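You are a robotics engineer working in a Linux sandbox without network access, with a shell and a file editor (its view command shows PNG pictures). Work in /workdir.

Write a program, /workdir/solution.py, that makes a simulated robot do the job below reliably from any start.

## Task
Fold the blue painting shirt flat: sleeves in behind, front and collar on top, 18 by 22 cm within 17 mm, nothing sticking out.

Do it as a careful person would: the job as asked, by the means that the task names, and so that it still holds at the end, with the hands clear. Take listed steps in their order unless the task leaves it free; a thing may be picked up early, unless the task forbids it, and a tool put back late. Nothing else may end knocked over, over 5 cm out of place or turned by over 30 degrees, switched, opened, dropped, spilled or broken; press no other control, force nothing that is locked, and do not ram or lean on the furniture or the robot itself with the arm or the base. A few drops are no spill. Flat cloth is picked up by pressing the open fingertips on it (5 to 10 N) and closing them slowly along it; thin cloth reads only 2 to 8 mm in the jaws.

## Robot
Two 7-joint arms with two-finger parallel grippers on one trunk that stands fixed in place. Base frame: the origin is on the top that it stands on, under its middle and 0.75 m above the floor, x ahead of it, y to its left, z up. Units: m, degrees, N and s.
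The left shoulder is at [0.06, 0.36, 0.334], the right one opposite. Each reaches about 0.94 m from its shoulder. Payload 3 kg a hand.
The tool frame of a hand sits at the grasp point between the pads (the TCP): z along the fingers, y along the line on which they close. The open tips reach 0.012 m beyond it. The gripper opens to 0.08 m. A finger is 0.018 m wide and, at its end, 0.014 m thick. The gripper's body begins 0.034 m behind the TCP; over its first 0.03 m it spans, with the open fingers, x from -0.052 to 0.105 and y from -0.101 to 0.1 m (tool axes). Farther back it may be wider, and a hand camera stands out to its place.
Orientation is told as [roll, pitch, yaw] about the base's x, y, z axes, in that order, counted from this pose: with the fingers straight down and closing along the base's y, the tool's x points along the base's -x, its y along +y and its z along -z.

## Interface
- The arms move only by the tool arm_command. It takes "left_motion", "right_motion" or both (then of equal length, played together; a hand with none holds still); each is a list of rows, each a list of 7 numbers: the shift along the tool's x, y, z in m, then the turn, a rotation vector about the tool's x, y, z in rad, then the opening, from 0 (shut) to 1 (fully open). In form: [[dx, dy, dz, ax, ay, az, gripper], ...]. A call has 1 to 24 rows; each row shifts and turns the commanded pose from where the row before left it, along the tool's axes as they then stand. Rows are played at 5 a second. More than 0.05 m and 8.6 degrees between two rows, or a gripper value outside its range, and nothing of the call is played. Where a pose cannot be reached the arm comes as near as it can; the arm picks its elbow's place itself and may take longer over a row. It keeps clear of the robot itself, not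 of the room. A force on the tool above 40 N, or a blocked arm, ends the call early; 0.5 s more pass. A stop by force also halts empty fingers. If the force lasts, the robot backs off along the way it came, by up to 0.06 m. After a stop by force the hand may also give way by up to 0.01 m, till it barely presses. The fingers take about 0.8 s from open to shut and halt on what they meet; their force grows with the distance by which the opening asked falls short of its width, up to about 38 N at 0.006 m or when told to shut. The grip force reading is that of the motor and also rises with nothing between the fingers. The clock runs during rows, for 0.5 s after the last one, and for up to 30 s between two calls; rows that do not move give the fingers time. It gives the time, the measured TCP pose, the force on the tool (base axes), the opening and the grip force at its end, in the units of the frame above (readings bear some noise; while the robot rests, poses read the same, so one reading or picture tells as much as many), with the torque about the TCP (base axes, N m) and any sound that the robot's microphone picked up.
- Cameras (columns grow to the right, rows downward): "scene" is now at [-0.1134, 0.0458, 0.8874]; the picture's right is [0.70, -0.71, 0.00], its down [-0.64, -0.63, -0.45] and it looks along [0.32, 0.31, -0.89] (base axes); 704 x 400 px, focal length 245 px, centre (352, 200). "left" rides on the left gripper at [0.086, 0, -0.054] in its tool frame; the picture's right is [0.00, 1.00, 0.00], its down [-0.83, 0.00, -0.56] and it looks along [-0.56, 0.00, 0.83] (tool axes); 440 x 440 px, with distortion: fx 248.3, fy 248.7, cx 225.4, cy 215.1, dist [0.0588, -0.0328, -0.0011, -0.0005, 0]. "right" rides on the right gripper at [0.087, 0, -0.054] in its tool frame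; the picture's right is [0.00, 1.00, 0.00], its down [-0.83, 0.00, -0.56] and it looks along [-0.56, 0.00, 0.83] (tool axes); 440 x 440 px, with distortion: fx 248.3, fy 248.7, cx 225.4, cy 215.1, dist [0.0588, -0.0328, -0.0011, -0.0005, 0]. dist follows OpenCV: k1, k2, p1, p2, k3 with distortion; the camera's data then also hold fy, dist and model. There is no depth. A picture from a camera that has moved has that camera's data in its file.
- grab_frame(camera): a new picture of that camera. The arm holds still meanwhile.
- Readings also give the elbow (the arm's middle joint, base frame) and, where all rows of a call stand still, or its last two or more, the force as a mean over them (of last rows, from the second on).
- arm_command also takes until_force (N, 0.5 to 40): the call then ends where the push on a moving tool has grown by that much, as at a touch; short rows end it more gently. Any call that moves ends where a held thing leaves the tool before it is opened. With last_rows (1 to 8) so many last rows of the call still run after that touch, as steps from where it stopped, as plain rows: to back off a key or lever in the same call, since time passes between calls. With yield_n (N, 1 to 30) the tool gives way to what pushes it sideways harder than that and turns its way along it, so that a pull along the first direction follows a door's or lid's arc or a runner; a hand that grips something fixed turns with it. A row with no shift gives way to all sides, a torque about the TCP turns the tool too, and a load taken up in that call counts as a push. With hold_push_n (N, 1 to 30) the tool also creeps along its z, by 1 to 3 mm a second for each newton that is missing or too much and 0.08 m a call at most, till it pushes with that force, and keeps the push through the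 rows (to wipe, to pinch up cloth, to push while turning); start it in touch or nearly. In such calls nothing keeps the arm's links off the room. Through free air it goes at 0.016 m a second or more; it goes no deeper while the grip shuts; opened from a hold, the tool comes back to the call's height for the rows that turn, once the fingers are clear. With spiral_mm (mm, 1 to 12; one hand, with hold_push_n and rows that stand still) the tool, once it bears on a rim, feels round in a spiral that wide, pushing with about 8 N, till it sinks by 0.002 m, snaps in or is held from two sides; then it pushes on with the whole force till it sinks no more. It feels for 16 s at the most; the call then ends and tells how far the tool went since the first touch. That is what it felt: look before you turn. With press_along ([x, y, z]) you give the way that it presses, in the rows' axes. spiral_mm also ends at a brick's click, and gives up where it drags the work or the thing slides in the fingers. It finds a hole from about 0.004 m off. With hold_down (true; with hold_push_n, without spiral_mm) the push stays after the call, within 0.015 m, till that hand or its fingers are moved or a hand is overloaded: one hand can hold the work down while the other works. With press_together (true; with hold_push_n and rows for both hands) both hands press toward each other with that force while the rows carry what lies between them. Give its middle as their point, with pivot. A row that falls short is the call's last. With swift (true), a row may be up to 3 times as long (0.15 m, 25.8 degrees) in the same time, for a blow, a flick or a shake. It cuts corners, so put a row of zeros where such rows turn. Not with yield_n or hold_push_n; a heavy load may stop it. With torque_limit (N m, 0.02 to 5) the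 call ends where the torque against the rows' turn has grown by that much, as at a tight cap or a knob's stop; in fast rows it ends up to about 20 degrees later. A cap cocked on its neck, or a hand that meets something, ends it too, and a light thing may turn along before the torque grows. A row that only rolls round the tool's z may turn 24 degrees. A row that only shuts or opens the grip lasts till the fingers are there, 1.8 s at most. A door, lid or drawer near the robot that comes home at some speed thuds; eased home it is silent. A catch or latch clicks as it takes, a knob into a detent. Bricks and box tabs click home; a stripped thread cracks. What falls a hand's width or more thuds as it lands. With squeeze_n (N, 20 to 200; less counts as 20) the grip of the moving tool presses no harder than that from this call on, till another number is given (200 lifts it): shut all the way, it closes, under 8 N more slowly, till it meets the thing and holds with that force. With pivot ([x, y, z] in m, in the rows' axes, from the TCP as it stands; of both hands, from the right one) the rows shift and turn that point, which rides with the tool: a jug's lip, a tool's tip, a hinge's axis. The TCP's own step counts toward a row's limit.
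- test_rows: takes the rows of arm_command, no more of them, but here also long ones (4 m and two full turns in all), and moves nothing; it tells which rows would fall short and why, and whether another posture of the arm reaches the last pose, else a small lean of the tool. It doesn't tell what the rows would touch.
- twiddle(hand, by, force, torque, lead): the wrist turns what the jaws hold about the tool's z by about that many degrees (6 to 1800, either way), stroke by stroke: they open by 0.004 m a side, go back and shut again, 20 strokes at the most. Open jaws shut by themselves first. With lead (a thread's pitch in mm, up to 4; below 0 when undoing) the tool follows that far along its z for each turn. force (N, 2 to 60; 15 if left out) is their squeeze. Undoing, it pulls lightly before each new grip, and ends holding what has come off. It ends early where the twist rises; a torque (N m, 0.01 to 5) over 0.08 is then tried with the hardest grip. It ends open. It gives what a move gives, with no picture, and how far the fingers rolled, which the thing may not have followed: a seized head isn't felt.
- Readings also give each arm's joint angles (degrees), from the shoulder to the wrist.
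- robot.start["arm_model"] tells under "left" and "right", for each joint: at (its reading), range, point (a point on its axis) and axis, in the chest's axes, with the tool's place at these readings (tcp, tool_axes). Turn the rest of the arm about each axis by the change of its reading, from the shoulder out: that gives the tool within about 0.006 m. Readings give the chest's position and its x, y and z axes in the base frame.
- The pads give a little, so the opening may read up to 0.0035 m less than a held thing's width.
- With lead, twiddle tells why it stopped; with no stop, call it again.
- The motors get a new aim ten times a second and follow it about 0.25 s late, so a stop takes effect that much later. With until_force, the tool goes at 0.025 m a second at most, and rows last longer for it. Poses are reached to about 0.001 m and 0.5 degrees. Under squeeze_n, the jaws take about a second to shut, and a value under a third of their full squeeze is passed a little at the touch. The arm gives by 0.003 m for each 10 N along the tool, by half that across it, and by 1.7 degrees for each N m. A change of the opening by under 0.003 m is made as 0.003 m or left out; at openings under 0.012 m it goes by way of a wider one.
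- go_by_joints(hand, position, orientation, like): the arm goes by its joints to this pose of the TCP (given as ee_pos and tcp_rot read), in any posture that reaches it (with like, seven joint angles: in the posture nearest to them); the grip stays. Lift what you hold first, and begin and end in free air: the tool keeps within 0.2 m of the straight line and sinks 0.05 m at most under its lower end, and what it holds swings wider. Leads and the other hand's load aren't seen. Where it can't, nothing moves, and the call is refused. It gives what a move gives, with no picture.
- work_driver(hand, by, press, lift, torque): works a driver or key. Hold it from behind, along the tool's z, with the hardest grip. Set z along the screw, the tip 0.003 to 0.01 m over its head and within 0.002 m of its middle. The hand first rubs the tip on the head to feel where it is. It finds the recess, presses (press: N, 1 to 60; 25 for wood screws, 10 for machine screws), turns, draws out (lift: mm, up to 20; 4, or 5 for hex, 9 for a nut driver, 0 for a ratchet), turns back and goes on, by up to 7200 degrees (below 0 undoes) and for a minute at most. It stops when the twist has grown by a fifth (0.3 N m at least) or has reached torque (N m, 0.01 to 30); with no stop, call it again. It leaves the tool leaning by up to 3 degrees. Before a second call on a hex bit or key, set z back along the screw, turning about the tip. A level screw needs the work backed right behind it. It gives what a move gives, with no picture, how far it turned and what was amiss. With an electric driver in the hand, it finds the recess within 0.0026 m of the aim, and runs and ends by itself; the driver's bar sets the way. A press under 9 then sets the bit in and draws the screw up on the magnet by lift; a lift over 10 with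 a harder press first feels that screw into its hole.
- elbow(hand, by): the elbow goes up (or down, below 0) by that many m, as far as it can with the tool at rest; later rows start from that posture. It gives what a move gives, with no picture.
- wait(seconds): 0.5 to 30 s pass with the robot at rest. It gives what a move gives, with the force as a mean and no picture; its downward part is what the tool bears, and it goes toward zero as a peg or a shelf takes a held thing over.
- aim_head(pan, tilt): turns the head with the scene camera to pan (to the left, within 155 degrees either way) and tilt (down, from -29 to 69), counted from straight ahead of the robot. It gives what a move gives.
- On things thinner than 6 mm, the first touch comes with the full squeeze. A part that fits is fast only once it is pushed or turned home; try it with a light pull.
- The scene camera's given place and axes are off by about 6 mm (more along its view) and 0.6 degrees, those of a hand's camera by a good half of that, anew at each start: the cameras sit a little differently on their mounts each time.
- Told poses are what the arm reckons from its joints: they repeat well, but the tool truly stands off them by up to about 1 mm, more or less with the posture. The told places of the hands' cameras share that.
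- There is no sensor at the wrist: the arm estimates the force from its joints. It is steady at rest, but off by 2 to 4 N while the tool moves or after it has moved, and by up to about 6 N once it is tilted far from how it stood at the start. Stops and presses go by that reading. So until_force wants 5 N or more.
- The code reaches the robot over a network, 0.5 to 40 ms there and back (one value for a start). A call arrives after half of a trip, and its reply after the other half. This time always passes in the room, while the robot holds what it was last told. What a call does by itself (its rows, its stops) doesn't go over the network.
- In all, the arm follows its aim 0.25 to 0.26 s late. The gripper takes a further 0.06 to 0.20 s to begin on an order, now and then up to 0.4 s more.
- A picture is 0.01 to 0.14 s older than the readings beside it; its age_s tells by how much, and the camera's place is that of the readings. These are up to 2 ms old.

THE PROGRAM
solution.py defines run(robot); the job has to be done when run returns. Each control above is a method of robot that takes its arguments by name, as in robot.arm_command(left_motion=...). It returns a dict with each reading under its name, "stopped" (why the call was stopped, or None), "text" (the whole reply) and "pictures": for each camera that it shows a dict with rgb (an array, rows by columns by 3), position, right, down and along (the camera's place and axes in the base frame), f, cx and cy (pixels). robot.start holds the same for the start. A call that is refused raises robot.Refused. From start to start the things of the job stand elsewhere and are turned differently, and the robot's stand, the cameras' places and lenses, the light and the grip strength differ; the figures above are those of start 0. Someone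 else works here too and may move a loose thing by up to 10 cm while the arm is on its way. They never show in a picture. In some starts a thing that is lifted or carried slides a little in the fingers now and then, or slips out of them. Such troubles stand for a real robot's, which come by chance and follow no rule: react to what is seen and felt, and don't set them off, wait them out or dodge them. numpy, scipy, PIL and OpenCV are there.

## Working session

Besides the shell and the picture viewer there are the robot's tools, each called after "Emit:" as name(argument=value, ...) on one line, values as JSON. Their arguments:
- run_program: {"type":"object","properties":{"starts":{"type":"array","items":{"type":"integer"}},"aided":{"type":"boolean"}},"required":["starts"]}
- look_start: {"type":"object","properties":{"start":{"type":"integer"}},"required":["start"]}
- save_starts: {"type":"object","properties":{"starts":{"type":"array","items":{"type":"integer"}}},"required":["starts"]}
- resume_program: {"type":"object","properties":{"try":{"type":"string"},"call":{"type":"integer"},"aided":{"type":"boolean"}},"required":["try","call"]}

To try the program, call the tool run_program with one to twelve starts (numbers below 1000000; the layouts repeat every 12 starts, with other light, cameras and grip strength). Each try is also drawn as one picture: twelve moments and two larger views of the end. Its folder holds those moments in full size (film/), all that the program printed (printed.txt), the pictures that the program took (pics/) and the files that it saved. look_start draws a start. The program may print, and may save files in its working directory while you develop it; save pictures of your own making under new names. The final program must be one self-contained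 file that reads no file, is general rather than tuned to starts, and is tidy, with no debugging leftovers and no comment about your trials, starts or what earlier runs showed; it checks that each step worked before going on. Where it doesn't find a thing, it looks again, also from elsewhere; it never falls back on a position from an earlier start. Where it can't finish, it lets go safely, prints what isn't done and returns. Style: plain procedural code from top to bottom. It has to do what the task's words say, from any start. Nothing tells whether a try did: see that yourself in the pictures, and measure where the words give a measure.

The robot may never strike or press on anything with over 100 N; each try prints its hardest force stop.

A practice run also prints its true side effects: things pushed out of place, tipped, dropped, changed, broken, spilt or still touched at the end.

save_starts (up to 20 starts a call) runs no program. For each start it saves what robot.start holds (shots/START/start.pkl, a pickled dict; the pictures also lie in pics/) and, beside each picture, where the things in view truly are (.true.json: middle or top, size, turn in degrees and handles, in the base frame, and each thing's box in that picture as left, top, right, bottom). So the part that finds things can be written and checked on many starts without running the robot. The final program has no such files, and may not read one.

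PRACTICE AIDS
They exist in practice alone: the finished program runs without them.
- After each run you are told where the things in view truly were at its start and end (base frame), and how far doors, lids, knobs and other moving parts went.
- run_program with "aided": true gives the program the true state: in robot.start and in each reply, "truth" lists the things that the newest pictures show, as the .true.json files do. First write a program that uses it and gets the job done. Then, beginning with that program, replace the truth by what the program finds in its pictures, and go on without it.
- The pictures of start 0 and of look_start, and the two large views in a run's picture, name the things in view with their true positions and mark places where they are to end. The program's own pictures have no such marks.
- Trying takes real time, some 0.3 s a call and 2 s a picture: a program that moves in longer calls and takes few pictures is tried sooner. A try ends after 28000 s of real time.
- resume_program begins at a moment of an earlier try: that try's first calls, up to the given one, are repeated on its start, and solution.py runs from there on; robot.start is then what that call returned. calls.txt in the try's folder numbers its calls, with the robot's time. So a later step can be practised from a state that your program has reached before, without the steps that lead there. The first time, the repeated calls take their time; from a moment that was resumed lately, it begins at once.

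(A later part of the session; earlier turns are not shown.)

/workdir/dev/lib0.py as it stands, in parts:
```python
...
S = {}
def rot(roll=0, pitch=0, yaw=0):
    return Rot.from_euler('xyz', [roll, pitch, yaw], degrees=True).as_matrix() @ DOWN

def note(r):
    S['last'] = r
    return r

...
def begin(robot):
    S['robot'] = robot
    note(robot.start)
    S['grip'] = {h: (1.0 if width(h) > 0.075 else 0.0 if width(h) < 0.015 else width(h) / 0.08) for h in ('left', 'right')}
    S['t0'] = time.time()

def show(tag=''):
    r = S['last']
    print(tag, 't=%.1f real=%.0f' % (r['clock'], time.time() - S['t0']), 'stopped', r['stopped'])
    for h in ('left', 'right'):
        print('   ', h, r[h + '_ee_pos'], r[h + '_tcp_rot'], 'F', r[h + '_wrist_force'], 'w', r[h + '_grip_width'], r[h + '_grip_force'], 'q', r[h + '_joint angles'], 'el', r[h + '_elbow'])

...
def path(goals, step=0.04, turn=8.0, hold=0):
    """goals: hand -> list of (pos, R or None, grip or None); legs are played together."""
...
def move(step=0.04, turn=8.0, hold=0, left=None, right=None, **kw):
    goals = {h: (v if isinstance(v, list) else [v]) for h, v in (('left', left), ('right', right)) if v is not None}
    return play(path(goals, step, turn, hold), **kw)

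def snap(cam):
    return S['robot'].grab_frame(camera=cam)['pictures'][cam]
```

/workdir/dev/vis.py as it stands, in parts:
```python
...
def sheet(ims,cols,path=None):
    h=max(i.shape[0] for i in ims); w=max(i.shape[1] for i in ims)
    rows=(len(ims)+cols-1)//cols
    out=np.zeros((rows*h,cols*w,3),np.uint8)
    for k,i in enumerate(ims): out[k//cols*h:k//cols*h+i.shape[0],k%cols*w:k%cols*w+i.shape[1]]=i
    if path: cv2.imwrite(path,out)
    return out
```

Emit:
run_program(starts=[0], aided=true)

```text
start 0: the program ran to its end; ended at 19 s after 15 calls; force stops 0; side effects: none; picture: runs/003_start0/film.png
truly, at the start (base frame, m): blue painting shirt middle [0.295, 0.14, 0.022], its own corners (two of the hem, then the upper outer ends) [[0.301, 0.196, 0.003], [0.298, 0.134, 0.002], [0.225, 0.143, 0.001], [0.416, 0.12, 0.002]], the middle of its top edge [0.302, 0.083, 0.002], 22% lying open
truly, at the end (base frame, m): blue painting shirt middle [0.295, 0.14, 0.022], its own corners (two of the hem, then the upper outer ends) [[0.301, 0.196, 0.003], [0.298, 0.134, 0.002], [0.225, 0.143, 0.001], [0.416, 0.12, 0.002]], the middle of its top edge [0.302, 0.083, 0.002], 22% lying open
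.125, 0.3192, 0.6518]
    right [0.4201, -0.2503, 0.3497] [0.0, 0.0, 0.0] F [-0.9, 0.2, -0.4] w 0.0801 0.0 q [16.0, -31.3, 0.8, 146.7, 0.5, 64.6, 16.5] el [-0.0312, -0.3849, 0.647]
(0, 0, array([0.2578, 0.14  , 0.1486])) t=7.2 real=4 stopped None
    left [0.2574, 0.1407, 0.1491] [-0.1, 0.3, 0.3] F [-0.4, -1.0, 0.1] w 0.0801 0.2 q [25.9, -24.5, 29.6, 173.8, 24.6, 30.2, 31.9] el [-0.017, 0.352, 0.6511]
    right [0.4201, -0.25, 0.3497] [0.0, 0.0, 0.0] F [-0.3, 0.0, 0.6] w 0.0801 0.1 q [16.1, -31.3, 0.8, 146.7, 0.5, 64.6, 16.5] el [-0.03, -0.385, 0.647]
(0, -60, array([0.2764    , 0.17221615, 0.1486    ])) t=9.3 real=6 stopped None
    left [0.2765, 0.1716, 0.1483] [0.1, -0.1, -60.4] F [-1.2, -1.2, -0.5] w 0.0801 0.1 q [5.5, -30.9, 48.6, 173.8, 41.8, 35.1, -46.9] el [-0.0612, 0.3099, 0.6329]
    right [0.4201, -0.25, 0.3497] [0.0, 0.0, 0.0] F [-0.3, 0.0, 0.6] w 0.0801 0.0 q [16.1, -31.3, 0.8, 146.7, 0.5, 64.6, 16.5] el [-0.031, -0.3849, 0.647]
(0, -110, array([0.30772315, 0.17495657, 0.1486    ])) t=11.2 real=8 stopped None
    left [0.3084, 0.1752, 0.1483] [-0.1, 0.0, -110.0] F [0.0, 0.0, -0.2] w 0.0801 0.1 q [6.3, -22.8, 38.5, 171.0, 28.6, 30.5, -92.6] el [-0.0082, 0.316, 0.65]
    right [0.4201, -0.25, 0.3497] [0.0, 0.0, 0.0] F [-0.4, 0.1, 0.6] w 0.0801 0.2 q [16.1, -31.3, 0.8, 146.7, 0.5, 64.6, 16.5] el [-0.031, -0.3849, 0.647]
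(0, 50, array([0.2710883 , 0.11150315, 0.1486    ])) t=15.8 real=11 stopped None
    left [0.2708, 0.1113, 0.148] [0.0, -0.1, 50.4] F [0.4, 0.4, -1.2] w 0.0801 0.1 q [-11.0, -39.4, 73.9, 164.7, 58.4, 45.6, 60.2] el [-0.104, 0.247, 0.5929]
    right [0.4201, -0.25, 0.3497] [0.0, 0.0, 0.0] F [-0.4, 0.2, 0.6] w 0.0801 0.1 q [16.1, -31.3, 0.8, 146.7, 0.5, 64.6, 16.5] el [-0.031, -0.3849, 0.647]
(60, -20, array([0.3821761 , 0.10827049, 0.11651615])) t=18.9 real=13 stopped None
    left [0.3824, 0.1083, 0.1166] [-0.3, 60.1, -20.4] F [-4.0, 1.9, 1.4] w 0.0801 0.0 q [-107.7, -43.9, 136.1, 108.3, 28.8, 104.3, -11.3] el [0.1941, 0.1281, 0.5201]
    right [0.42, -0.25, 0.3497] [0.0, 0.0, 0.0] F [-0.4, -0.1, -0.6] w 0.0801 0.0 q [16.0, -31.4, 0.9, 146.7, 0.5, 64.6, 16.5] el [-0.031, -0.3849, 0.647]
 t=18.9 real=14 stopped None
    left [0.3824, 0.1083, 0.1166] [-0.3, 60.1, -20.4] F [-4.0, 1.9, 1.4] w 0.0801 0.0 q [-107.7, -43.9, 136.1, 108.3, 28.8, 104.3, -11.3] el [0.1941, 0.1281, 0.5201]
    right [0.42, -0.25, 0.3497] [0.0, 0.0, 0.0] F [-0.4, -0.1, -0.6] w 0.0801 0.0 q [16.0, -31.4, 0.9, 146.7, 0.5, 64.6, 16.5] el [-0.031, -0.3849, 0.647]
```

```bash
cd /workdir; ls runs/003_start0 runs/003_start0/*/; head -c 3500 runs/003_start0/printed.txt; cat runs/003_start0/calls.txt | cut -c1-200; python3 -c "
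import sys,glob; sys.path.insert(0,'dev')
from vis import *
ims=[cv2.resize(cv2.imread(f),None,fx=1.4,fy=1.4,interpolation=cv2.INTER_CUBIC) for f in sorted(glob.glob('runs/003_start0/pics/*left.png'))]
print(len(ims))
sheet(ims[-6:],3,'pics/m0.png')"
```

```text
runs/003_start0:
calls.txt
film
film.png
pics
printed.txt
solution.py

runs/003_start0/film/:
00_0s.png
01_0s.png
02_6s.png
03_6s.png
04_11s.png
05_11s.png
06_19s.png
07_19s.png
08_19s.png
09_19s.png
10_19s.png
11_19s.png

runs/003_start0/pics/:
000_left.json
000_left.png
000_right.json
000_right.png
000_scene.json
000_scene.png
005_left.json
005_left.png
007_left.json
007_left.png
009_left.json
009_left.png
012_left.json
012_left.png
014_left.json
014_left.png
017_left.json
017_left.png
018_scene.json
018_scene.png
start t=0.0 real=0 stopped None
    left [0.4521, 0.3523, 0.3059] [-0.1, 0.0, 0.3] F [0.0, 0.0, 0.0] w 0.0801 0.0 q [0.2, -25.6, 0.9, 148.8, 0.6, 56.8, 0.9] el [-0.0018, 0.359, 0.655]
    right [0.6174, -0.0704, 0.3139] [0.0, 0.0, 0.0] F [0.0, 0.0, 0.0] w 0.0801 0.0 q [21.5, 14.7, 6.5, 101.9, -1.8, 63.5, 28.6] el [0.2051, -0.2928, 0.6192]
clock: 1.9
left_ee_pos: [0.4521, 0.3523, 0.3058]
left_tcp_rot: [-0.2, 0.1, 0.3]
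left_wrist_force: [0.0, 0.7, -2.1]
left_moment: [-0.14, -0.14, -0.04]
left_grip_width: 0.0801
left_grip_force: 0.0
left_joint angles: [0.2, -25.6, 0.8, 148.8, 0.6, 56.8, 0.9]
left_elbow: [-0.0018, 0.359, 0.655]
right_ee_pos: [0.4194, -0.2505, 0.3496]
right_tcp_rot: [0.2, -0.2, 0.0]
right_wrist_force: [-0.8, 0.7, 0.2]
right_moment: [-0.08, -0.11, -0.07]
right_grip_width: 0.0801
right_grip_force: 0.0
right_joint angles: [16.1, -31.6, 0.7, 147.0, 0.6, 64.4, 16.4]
right_elbow: [-0.032, -0.3849, 0.6459]
right joints allow a turn about the tool's z of: [160.0, -280.0]
chest position: [0.0, 0.0001, 0.3341]
chest axes: [[1.0, -0.0001, 0.0], [0.0001, 1.0, 0.0], [0.0, 0.0, 1.0]]
head pan, tilt: [44.5, 63.4]
dict_keys(['stopped', 'text', 'clock', 'left_ee_pos', 'left_tcp_rot', 'left_wrist_force', 'left_moment', 'left_grip_width', 'left_grip_force', 'left_joint angles', 'left_elbow', 'right_ee_pos', 'right_tcp_rot', 'right_wrist_force', 'right_moment', 'right_grip_width', 'right_grip_force', 'right_joint angles', 'right_elbow', "right joints allow a turn about the tool's z of", 'chest position', 'chest axes', 'head pan, tilt', 'truth', 'pictures']) dict_keys([])
 t=1.9 real=1 stopped None
    left [0.4521, 0.3523, 0.3058] [-0.2, 0.1, 0.3] F [0.0, 0.7, -2.1] w 0.0801 0.0 q [0.2, -25.6, 0.8, 148.8, 0.6, 56.8, 0.9] el [-0.0018, 0.359, 0.655]
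    right [0.4194, -0.2505, 0.3496] [0.2, -0.2, 0.0] F [-0.8, 0.7, 0.2] w 0.0801 0.0 q [16.1, -31.6, 0.7, 147.0, 0.6, 64.4, 16.4] el [-0.032, -0.3849, 0.6459]
clock: 3.5
left_ee_pos: [0.4521, 0.3523, 0.3058]
left_tcp_rot: [-0.1, 0.0, 0.3]
left_wrist_force: [-0.1, 0.9, -2.0]
left_moment: [-0.16, -0.15, -0.03]
left_grip_width: 0.0801
left_grip_force: 0.1
left_joint angles: [0.2, -25.6, 0.8, 148.9, 0.6, 56.8, 0.9]
left_elbow: [-0.0018, 0.359, 0.655]
right_ee_pos: [0.4201, -0.2499, 0.3497]
right_tcp_rot: [0.0, 0.0, 0.0]
right_wrist_force: [-1.0, 0.9, 0.3]
right_moment: [-0.11, -0.12, -0.06]
right_grip_width: 0.0801
right_grip_force: 0.1
right_joint angles: [16.1, -31.3, 0.8, 146.7, 0.5, 64.6, 16.5]
right_elbow: [-0.03, -0.3851, 0.647]
chest position: [0.0, 0.0001, 0.3341]
chest axes: [[1.0, 0.0, 0.0], [0.0, 1.0, 0.0], [0.0, 0.0, 1.0]]
head pan, tilt: [0.1, 62.0] dict_keys([])
(34, 0, array([0.33606808, 0.14      , 0.17745368])) t=5.6 real=2 stopped None
    left [0.3359, 0.1394, 0.1778] [0.0, 33.8, -0.1] F [-1.3, 1.1, -0.2] w 0.0801 0.0 q [14.7, -1.1, 16.0, 143.8, 18.0, 68.3, 19.2] el [0.125, 0.3192, 0.6518]
    right [0.4201, -0.2503, 0.3497] [0.0, 0.0, 0.0] F [-0.9, 0.2, -0.4] w 0.0801 0.0 q [16.0, -31.3, 0.8, 146.7, 0.5, 64.6, 16.5] el [-0.0312, -0.3849, 0.647]
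(0, 0, array([0.2578, 0.14  , 0.1486])) t=7.2 real=4 stopped None
    left [0.2574, 0.1407, 0.1491] [-0.1, 0.3, 0.3] F [-0.4, -1.0, 0.1] w 0.0801 0.2 q [25.9, -24.5, 29.6, 173.8, 24.6, 30.2, 31.9] el [-0.017, 0.352, 0.6511]
    right [0.4201, -0.25, 0.3497] [0.0, 0.0, 0.0] F [-0.3, 0.0, 0.6] w 0.0801 0.1 q [16.1, -31.3, 0.8, 146.7, 0.5, 64.6, 16.5] el [-0.03, -0.385, 0.647]
(0, -60, array([0.2764    , 0.17221615, 0.1486    ])) t=9.3 real=6 stopp1 1.9 s arm_command
2 3.5 s aim_head
3 5.6 s arm_command
4 5.6 s grab_frame
5 7.2 s arm_command
6 7.2 s grab_frame
7 9.3 s arm_command
8 9.3 s grab_frame
9 11.2 s arm_command
10 11.3 s grab_frame
11 15.8 s arm_command
12 15.8 s grab_frame
13 18.9 s arm_command
14 18.9 s grab_frame
15 18.9 s grab_frame
7
```

View /workdir/pics/m0.png

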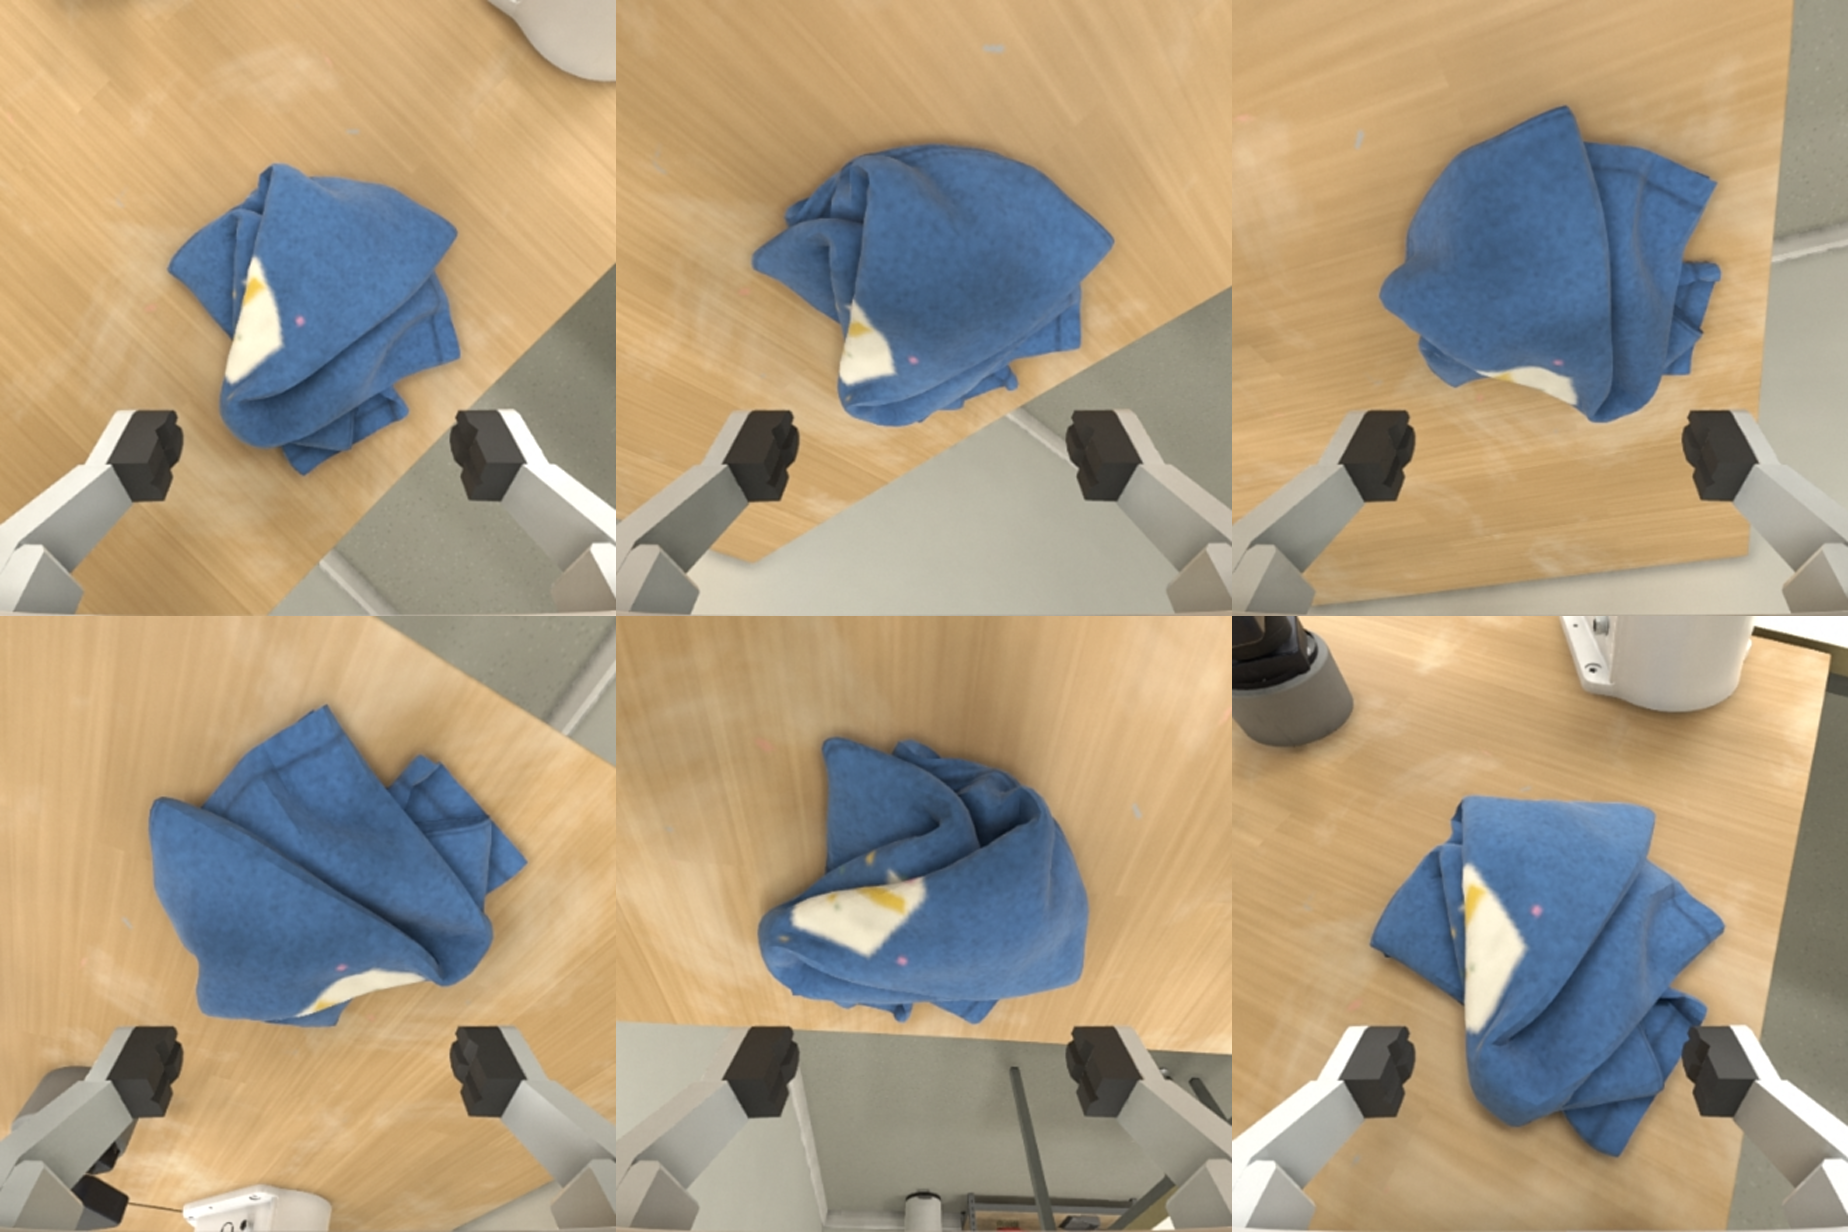

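View /workdir/runs/003_start0/film.png

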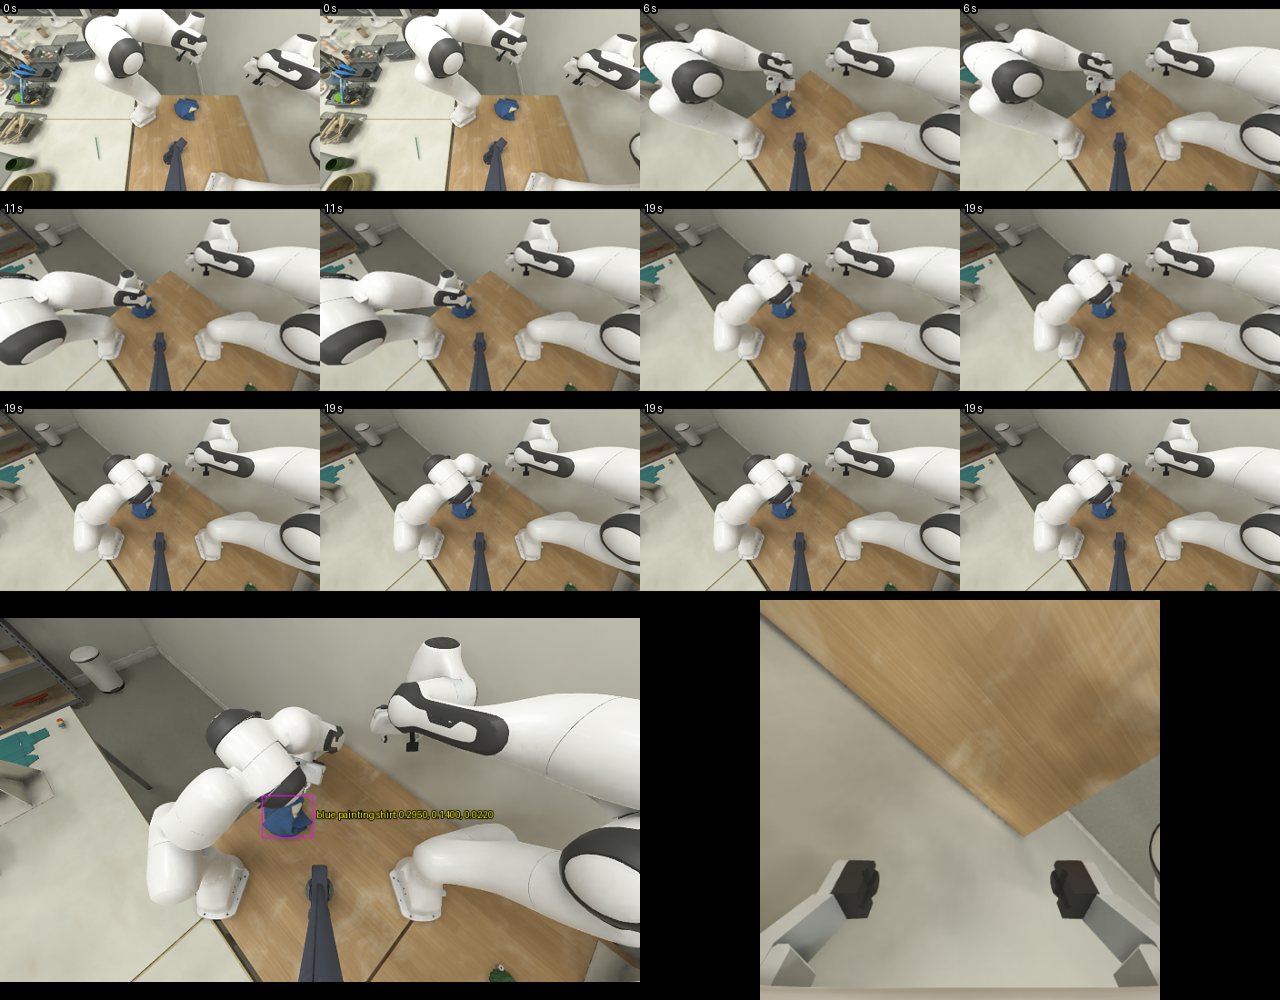

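```bash
cd /workdir; cat >> dev/lib0.py <<'EOF'
def truth():
    r = note(S['robot'].grab_frame(camera='scene'))
    t = [x for x in r.get('truth', []) if 'shirt' in x['name']]
    if t:
        t = t[0]
        print('   truth', {k: t[k] for k in ('centre', 'own_corners', 'neck', 'lies_open', 'top_z') if k in t}, {k: v for k, v in t.items() if k not in ('centre', 'own_corners', 'neck', 'lies_open', 'top_z', 'name', 'box', 'corners')})
        return t

def pinch(h, p, R, opening=0.5, push=7, above=0.08, slow=0.03):
    p = np.array(p, float)
    move(**{h: [(np.r_[p[:2], above], R, opening), (np.r_[p[:2], slow], R, opening)]})
    r = move(**{h: (np.r_[p[:2], 0.006], R, opening)}, step=0.005, until_force=5)
    show('touch')
    n = 8
    r = note(S['robot'].arm_command(**{h + '_motion': [[0, 0, 0, 0, 0, 0, opening]] * 2 + [[0, 0, 0, 0, 0, 0, opening * (1 - (i + 1) / n)] for i in range(n)] + [[0] * 7] * 2}, hold_push_n=push))
    S['grip'][h] = 0.0
    show('pinched')
    return r

def look_at(h, target, eye, up=(0, 0, 1), **kw):
    along = np.array(target, float) - eye; along /= np.linalg.norm(along)
    down = np.array(up, float) - along * (along @ np.array(up, float)); down /= np.linalg.norm(down)
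    right = np.cross(down, along)
    C = np.array([[0, 1, 0], [-0.827, 0, -0.562], [-0.562, 0, 0.827]]).T
    R = np.stack([right, down, along], 1) @ C.T
    R = Rot.from_matrix(R).as_matrix()
    return move(**{h: (np.array(eye) - R @ np.array([0.086, 0, -0.054]), R)}, **kw)

EOF
cat > dev/e1.py <<'EOF'
def run(robot):
    begin(robot)
    r = move(right=([0.38, -0.25, 0.30], rot(0, 0, 0)))
    r = note(robot.aim_head(pan=0, tilt=58))
    t = truth()
    c = np.array(t['own_corners'][3]); m = np.array(t['centre'])
    p = c + np.array([-0.012, 0.012, 0])
    move(left=(np.r_[p[:2], 0.2], rot(0, 0, 0)))
    snap('left')
    pinch('left', p, rot(0, 0, 0), 0.5)
    snap('left')
    move(left=(np.r_[p[:2], 0.06],), step=0.02)
    show('lift'); snap('left')
    look_at('right', [0.36, 0.12, 0.25], [0.30, -0.25, 0.35])
    show('look')
    for z in (0.2, 0.4, 0.58):
        move(left=([0.38, 0.12, z],), step=0.03)
        show('lift'); truth(); snap('right')
    for yaw in (-60, -120):
        move(left=(None, rot(0, 0, yaw)), hold=5)
        show('turn'); truth(); snap('right')
EOF
cat dev/lib0.py dev/e1.py > solution.py
cat > dev/sh.py <<'EOF'
import sys,glob; sys.path.insert(0,'/workdir/dev')
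from vis import *
import os
run=sys.argv[1]; pat=sys.argv[2] if len(sys.argv)>2 else ''; cols=int(sys.argv[3]) if len(sys.argv)>3 else 4; sc=float(sys.argv[4]) if len(sys.argv)>4 else 1
d=sorted(glob.glob(f'/workdir/runs/{run}*'))[-1]
ims=[]
for f in sorted(glob.glob(d+'/pics/*.png')):
    b=os.path.basename(f)
    if b.startswith('000_'): continue
    if pat and not any(p in b for p in pat.split(',')): continue
    im=cv2.imread(f)
    if 'scene' in b: im=im[:,132:572].copy()
    else: im=im[::-1,::-1].copy()
    im=cv2.resize(im,None,fx=sc,fy=sc,interpolation=cv2.INTER_AREA if sc<1 else cv2.INTER_CUBIC)
    cv2.putText(im,b[:-4],(4,14),0,0.45,(0,0,255),1)
    ims.append(im)
sheet(ims,cols,'/workdir/pics/m0.png'); print(len(ims))
EOF
```

```text
(no output)
```

Emit:
run_program(starts=[0], aided=true)

```text
start 0: the program crashed; ended at 4 s after 3 calls; force stops 0; side effects: none; picture: runs/004_start0/film.png
truly, at the start (base frame, m): blue painting shirt middle [0.295, 0.14, 0.022], its own corners (two of the hem, then the upper outer ends) [[0.301, 0.196, 0.003], [0.298, 0.134, 0.002], [0.225, 0.143, 0.001], [0.416, 0.12, 0.002]], the middle of its top edge [0.302, 0.083, 0.002], 22% lying open
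truly, at the end (base frame, m): blue painting shirt middle [0.295, 0.14, 0.022], its own corners (two of the hem, then the upper outer ends) [[0.301, 0.196, 0.003], [0.298, 0.134, 0.002], [0.225, 0.143, 0.001], [0.416, 0.12, 0.002]], the middle of its top edge [0.302, 0.083, 0.002], 22% lying open
   truth {'centre': [0.295, 0.14, 0.022], 'own_corners': [[0.301, 0.196, 0.003], [0.298, 0.134, 0.002], [0.225, 0.143, 0.001], [0.416, 0.12, 0.002]], 'neck': [0.302, 0.083, 0.002], 'lies_open': 0.22, 'top_z': 0.065} {}
Traceback (most recent call last):
  File "solution.py", line 114, in run
    move(left=(np.r_[p[:2], 0.2], rot(0, 0, 0)))
    ~~~~^^^^^^^^^^^^^^^^^^^^^^^^^^^^^^^^^^^^^^^^
  File "solution.py", line 74, in move
    return play(path(goals, step, turn, hold), **kw)
                ~~~~^^^^^^^^^^^^^^^^^^^^^^^^^
  File "solution.py", line 42, in path
    cur = {h: (pos(h), ori(h), S['grip'][h]) for h in goals}
               ~~~^^^
  File "solution.py", line 15, in pos
    def pos(h): return np.array(S['last'][h + '_ee_pos'])
                                ~~~~~~~~~^^^^^^^^^^^^^^^
KeyError: 'left_ee_pos'
```

```bash
cd /workdir; cut -c1-260 runs/004*/printed.txt; python3 dev/sh.py 004 '' 5 0.8
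```

```text
   truth {'centre': [0.295, 0.14, 0.022], 'own_corners': [[0.301, 0.196, 0.003], [0.298, 0.134, 0.002], [0.225, 0.143, 0.001], [0.416, 0.12, 0.002]], 'neck': [0.302, 0.083, 0.002], 'lies_open': 0.22, 'top_z': 0.065} {}
Traceback (most recent call last):
  File "solution.py", line 114, in run
    move(left=(np.r_[p[:2], 0.2], rot(0, 0, 0)))
    ~~~~^^^^^^^^^^^^^^^^^^^^^^^^^^^^^^^^^^^^^^^^
  File "solution.py", line 74, in move
    return play(path(goals, step, turn, hold), **kw)
                ~~~~^^^^^^^^^^^^^^^^^^^^^^^^^
  File "solution.py", line 42, in path
    cur = {h: (pos(h), ori(h), S['grip'][h]) for h in goals}
               ~~~^^^
  File "solution.py", line 15, in pos
    def pos(h): return np.array(S['last'][h + '_ee_pos'])
                                ~~~~~~~~~^^^^^^^^^^^^^^^
KeyError: 'left_ee_pos'
1
```

View /workdir/pics/m0.png

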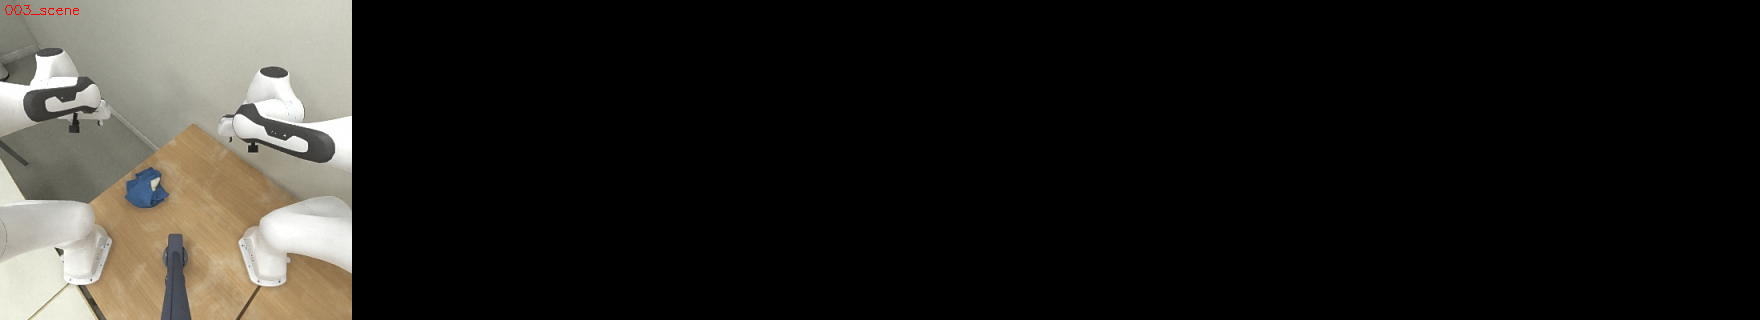

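```bash
cd /workdir; sed -i "s/r = note(S\['robot'\].grab_frame(camera='scene'))/r = S['robot'].grab_frame(camera='scene')/" dev/lib0.py; cat dev/lib0.py dev/e1.py > solution.py
```

```text
(no output)
```

Emit:
run_program(starts=[0], aided=true)

```text
start 0: the program ran to its end; ended at 34 s after 27 calls; force stops 0; side effects: smock is still touched; picture: runs/005_start0/film.png
truly, at the start (base frame, m): blue painting shirt middle [0.295, 0.14, 0.022], its own corners (two of the hem, then the upper outer ends) [[0.301, 0.196, 0.003], [0.298, 0.134, 0.002], [0.225, 0.143, 0.001], [0.416, 0.12, 0.002]], the middle of its top edge [0.302, 0.083, 0.002], 22% lying open
truly, at the end (base frame, m): blue painting shirt middle [0.384, 0.12, 0.288], its own corners (two of the hem, then the upper outer ends) [[0.35, 0.125, 0.218], [0.361, 0.117, 0.067], [0.419, 0.165, 0.094], [0.374, 0.111, 0.567]], the middle of its top edge [0.337, 0.161, 0.317], 13% lying open
centre': [0.297, 0.14, 0.052], 'own_corners': [[0.302, 0.196, 0.001], [0.298, 0.134, 0.002], [0.225, 0.143, 0.001], [0.389, 0.118, 0.187]], 'neck': [0.31, 0.089, 0.003], 'lies_open': 0.2, 'top_z': 0.196} {}
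lift t=25.3 real=72 stopped None
    left [0.3793, 0.1204, 0.4] [0.0, 0.0, 0.1] F [-1.6, 0.7, -2.3] w 0.0037 10.0 q [15.0, -30.4, 18.6, 137.0, 9.7, 72.3, 28.3] el [-0.036, 0.3589, 0.646]
    right [0.3159, -0.1511, 0.3653] [-0.2, -40.7, 80.9] F [2.0, 0.4, -1.2] w 0.0801 0.1 q [52.4, -63.7, -26.5, 171.8, 7.8, 39.8, -51.9] el [-0.064, -0.581, 0.5399]
   truth {'centre': [0.329, 0.131, 0.127], 'own_corners': [[0.359, 0.08, 0.039], [0.304, 0.111, 0.002], [0.227, 0.138, 0.001], [0.389, 0.119, 0.387]], 'neck': [0.37, 0.059, 0.143], 'lies_open': 0.18, 'top_z': 0.396} {}
lift t=27.2 real=78 stopped None
    left [0.3793, 0.1198, 0.5797] [0.0, 0.0, 0.1] F [-1.3, 0.9, -1.3] w 0.0037 10.5 q [13.6, -26.4, 16.5, 107.4, 7.3, 98.0, 29.6] el [-0.0131, 0.3541, 0.6521]
    right [0.3159, -0.1512, 0.3652] [-0.2, -40.7, 80.9] F [2.1, 0.4, -1.1] w 0.0801 0.0 q [52.4, -63.7, -26.5, 171.8, 7.8, 39.8, -51.9] el [-0.064, -0.581, 0.5399]
   truth {'centre': [0.359, 0.126, 0.291], 'own_corners': [[0.387, 0.103, 0.219], [0.375, 0.13, 0.067], [0.305, 0.105, 0.101], [0.389, 0.118, 0.567]], 'neck': [0.388, 0.065, 0.322], 'lies_open': 0.15, 'top_z': 0.575} {}
turn t=30.4 real=88 stopped None
    left [0.3796, 0.1189, 0.5803] [0.1, 0.1, -60.1] F [1.0, 0.8, -1.3] w 0.0036 9.7 q [25.1, -25.1, 8.6, 107.2, 3.6, 97.7, -26.8] el [-0.0002, 0.374, 0.6549]
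    right [0.3159, -0.1511, 0.3653] [-0.2, -40.7, 80.9] F [2.1, 0.5, -1.0] w 0.0801 0.2 q [52.4, -63.7, -26.5, 171.8, 7.8, 39.8, -51.9] el [-0.064, -0.581, 0.5399]
   truth {'centre': [0.378, 0.127, 0.29], 'own_corners': [[0.37, 0.092, 0.218], [0.382, 0.103, 0.068], [0.338, 0.163, 0.098], [0.382, 0.11, 0.567]], 'neck': [0.333, 0.083, 0.321], 'lies_open': 0.14, 'top_z': 0.576} {}
turn t=33.6 real=99 stopped None
    left [0.3795, 0.1187, 0.5796] [0.1, 0.0, -119.8] F [0.7, 0.3, -0.2] w 0.0036 9.9 q [35.9, -24.9, 0.9, 107.5, 0.4, 97.3, -83.1] el [0.0121, 0.393, 0.6551]
    right [0.3159, -0.1511, 0.3653] [-0.2, -40.7, 80.9] F [2.0, 0.4, -0.9] w 0.0801 0.0 q [52.4, -63.7, -26.5, 171.8, 7.8, 39.8, -51.9] el [-0.064, -0.581, 0.5399]
   truth {'centre': [0.384, 0.12, 0.288], 'own_corners': [[0.35, 0.125, 0.218], [0.361, 0.117, 0.067], [0.419, 0.164, 0.094], [0.374, 0.111, 0.567]], 'neck': [0.337, 0.162, 0.317], 'lies_open': 0.13, 'top_z': 0.576} {}
```

```bash
cd /workdir; grep -v '^    ' runs/005*/printed.txt | cut -c1-260; python3 dev/sh.py 005 '' 5 0.8
```

```text
   truth {'centre': [0.295, 0.14, 0.022], 'own_corners': [[0.301, 0.196, 0.003], [0.298, 0.134, 0.002], [0.225, 0.143, 0.001], [0.416, 0.12, 0.002]], 'neck': [0.302, 0.083, 0.002], 'lies_open': 0.22, 'top_z': 0.065} {}
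touch t=9.7 real=10 stopped stopped in row 5 (left hand): the force on the tool changed by as much as was asked; the commanded pose now lies on the row's line, as far along as the tool got
pinched t=17.7 real=40 stopped None
lift t=18.8 real=45 stopped None
look t=21.8 real=57 stopped None
lift t=23.3 real=63 stopped None
   truth {'centre': [0.297, 0.14, 0.052], 'own_corners': [[0.302, 0.196, 0.001], [0.298, 0.134, 0.002], [0.225, 0.143, 0.001], [0.389, 0.118, 0.187]], 'neck': [0.31, 0.089, 0.003], 'lies_open': 0.2, 'top_z': 0.196} {}
lift t=25.3 real=72 stopped None
   truth {'centre': [0.329, 0.131, 0.127], 'own_corners': [[0.359, 0.08, 0.039], [0.304, 0.111, 0.002], [0.227, 0.138, 0.001], [0.389, 0.119, 0.387]], 'neck': [0.37, 0.059, 0.143], 'lies_open': 0.18, 'top_z': 0.396} {}
lift t=27.2 real=78 stopped None
   truth {'centre': [0.359, 0.126, 0.291], 'own_corners': [[0.387, 0.103, 0.219], [0.375, 0.13, 0.067], [0.305, 0.105, 0.101], [0.389, 0.118, 0.567]], 'neck': [0.388, 0.065, 0.322], 'lies_open': 0.15, 'top_z': 0.575} {}
turn t=30.4 real=88 stopped None
   truth {'centre': [0.378, 0.127, 0.29], 'own_corners': [[0.37, 0.092, 0.218], [0.382, 0.103, 0.068], [0.338, 0.163, 0.098], [0.382, 0.11, 0.567]], 'neck': [0.333, 0.083, 0.321], 'lies_open': 0.14, 'top_z': 0.576} {}
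turn t=33.6 real=99 stopped None
   truth {'centre': [0.384, 0.12, 0.288], 'own_corners': [[0.35, 0.125, 0.218], [0.361, 0.117, 0.067], [0.419, 0.164, 0.094], [0.374, 0.111, 0.567]], 'neck': [0.337, 0.162, 0.317], 'lies_open': 0.13, 'top_z': 0.576} {}
14
```

View /workdir/pics/m0.png

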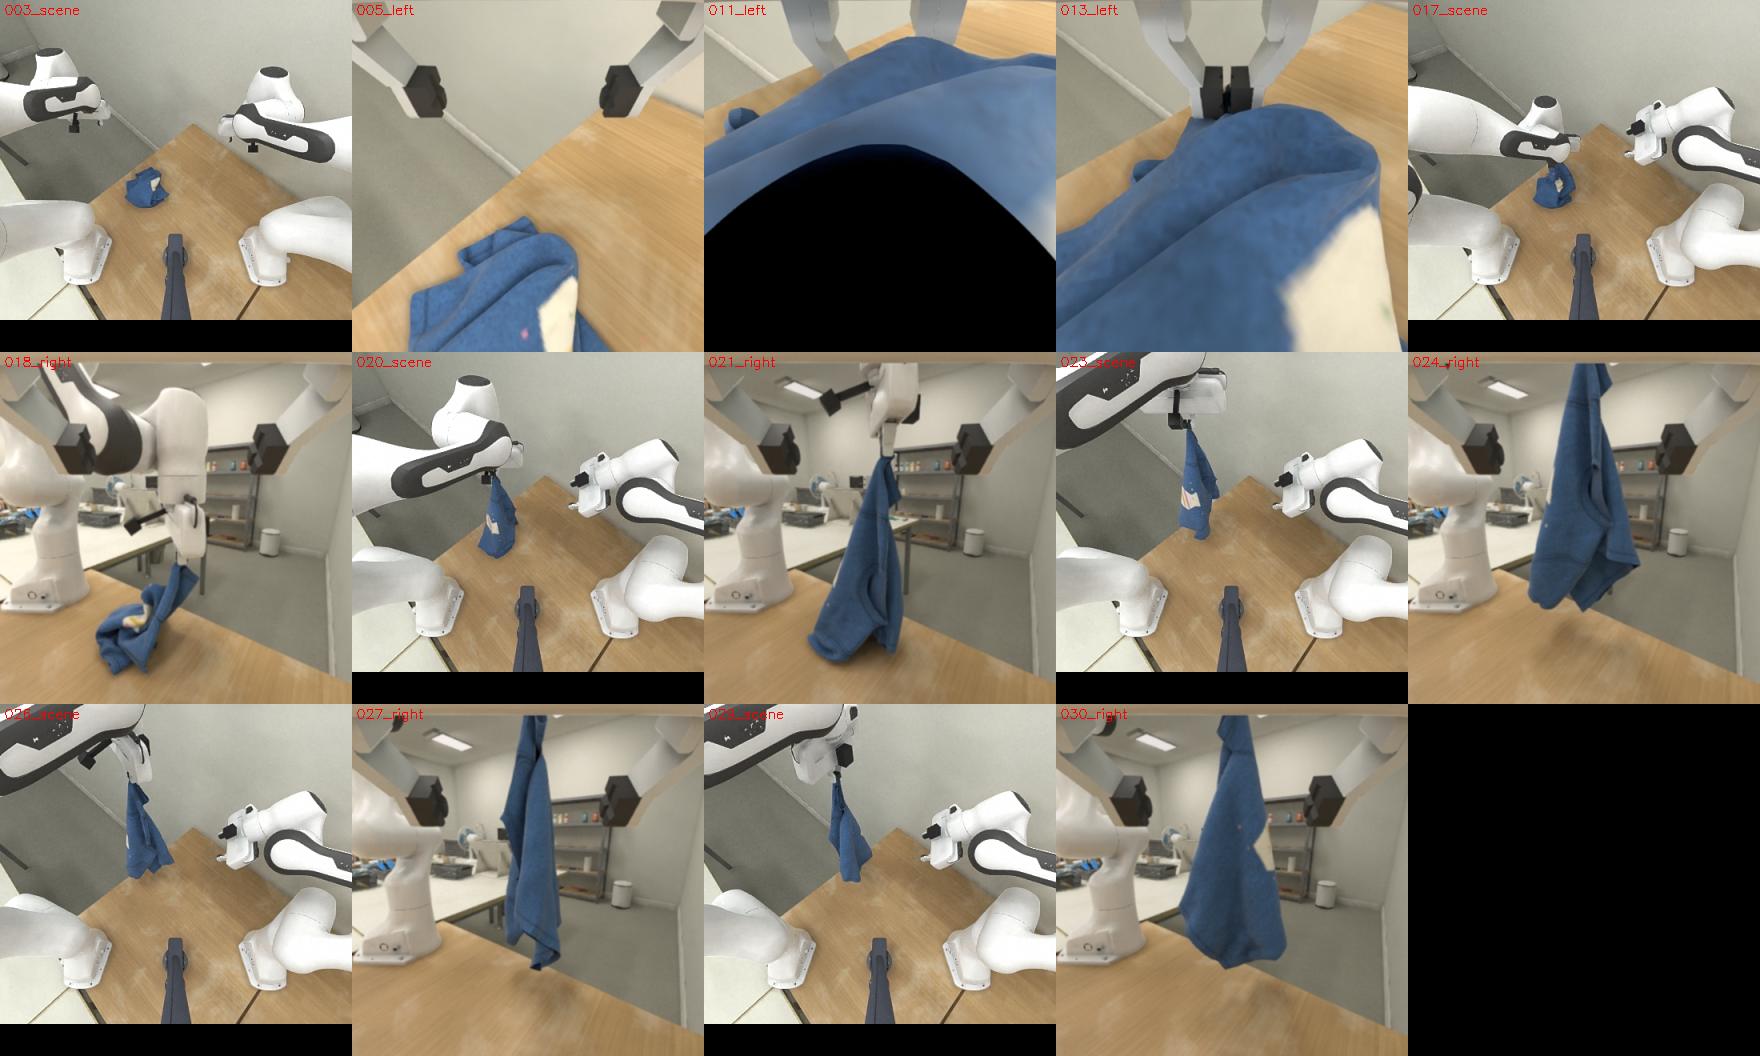

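```bash
cd /workdir; cat > dev/e1.py <<'EOF'
def run(robot):
    begin(robot)
    show()
    move(right=([0.36, -0.25, 0.35], rot(0, 0, 0)))
    move(left=([0.38, -0.1, 0.58], rot(0, 0, 0)), step=0.03, hold=5)
    truth()
    move(left=[([0.38, -0.1, 0.50],), ([0.38, 0.0, 0.35],), ([0.38, 0.25, 0.15],)], step=0.03)
    t = truth()
    look_at('right', [0.38, -0.05, 0.0], [0.37, -0.05, 0.30], up=(1, 0, 0))
    show(); snap('right')
    truth()
EOF
cat dev/lib0.py dev/e1.py > solution.py
```

```text
(no output)
```

Emit:
resume_program(try="005_start0", call=27, aided=true)

```text
start 0: the program ran to its end; ended at 49 s after 8 calls; force stops 0; side effects: smock is still touched; picture: runs/006_start0/film.png
truly, at the start (base frame, m): blue painting shirt middle [0.295, 0.14, 0.022], its own corners (two of the hem, then the upper outer ends) [[0.301, 0.196, 0.003], [0.298, 0.134, 0.002], [0.225, 0.143, 0.001], [0.416, 0.12, 0.002]], the middle of its top edge [0.302, 0.083, 0.002], 22% lying open
truly, at the end (base frame, m): blue painting shirt middle [0.383, 0.046, 0.029], its own corners (two of the hem, then the upper outer ends) [[0.437, -0.052, 0.024], [0.381, -0.114, 0.002], [0.317, -0.092, 0.003], [0.391, 0.25, 0.139]], the middle of its top edge [0.41, 0.03, 0.053], 35% lying open
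 t=33.6 real=0 stopped None
    left [0.3795, 0.1188, 0.5797] [0.1, 0.0, -119.7] F [0.6, 0.4, -0.2] w 0.0036 9.9 q [35.9, -24.9, 0.9, 107.5, 0.4, 97.3, -83.1] el [0.0121, 0.393, 0.6551]
    right [0.3158, -0.151, 0.3653] [-0.2, -40.7, 80.9] F [2.0, 0.4, -1.0] w 0.0801 0.1 q [52.4, -63.7, -26.5, 171.8, 7.8, 39.8, -51.9] el [-0.064, -0.581, 0.5401]
   truth {'centre': [0.374, -0.092, 0.287], 'own_corners': [[0.392, -0.125, 0.217], [0.381, -0.107, 0.068], [0.323, -0.089, 0.093], [0.388, -0.101, 0.567]], 'neck': [0.368, -0.156, 0.315], 'lies_open': 0.13, 'top_z': 0.576} {}
   truth {'centre': [0.383, 0.046, 0.029], 'own_corners': [[0.437, -0.053, 0.026], [0.381, -0.114, 0.002], [0.317, -0.092, 0.003], [0.391, 0.25, 0.138]], 'neck': [0.41, 0.03, 0.053], 'lies_open': 0.35, 'top_z': 0.147} {}
 t=48.5 real=38 stopped None
    left [0.3802, 0.2518, 0.1516] [-0.2, -0.1, -0.1] F [0.4, 1.1, 0.4] w 0.0034 9.3 q [16.5, -14.9, 2.5, 167.3, 1.6, 27.4, 17.4] el [0.0581, 0.357, 0.661]
    right [0.4139, -0.0503, 0.2082] [-0.2, 32.3, 0.0] F [-0.9, -0.2, 0.0] w 0.0801 0.2 q [24.1, 11.8, 10.7, 121.4, 16.1, 74.8, 27.0] el [0.185, -0.2868, 0.6271]
   truth {'centre': [0.383, 0.046, 0.029], 'own_corners': [[0.437, -0.052, 0.024], [0.381, -0.114, 0.002], [0.317, -0.092, 0.003], [0.391, 0.25, 0.139]], 'neck': [0.41, 0.03, 0.053], 'lies_open': 0.35, 'top_z': 0.148} {}
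```

```bash
cd /workdir; ls runs; python3 dev/sh.py 006 '' 3 1.2
```

```text
002_start1
003_start0
004_start0
005_start0
006_start0
5
```

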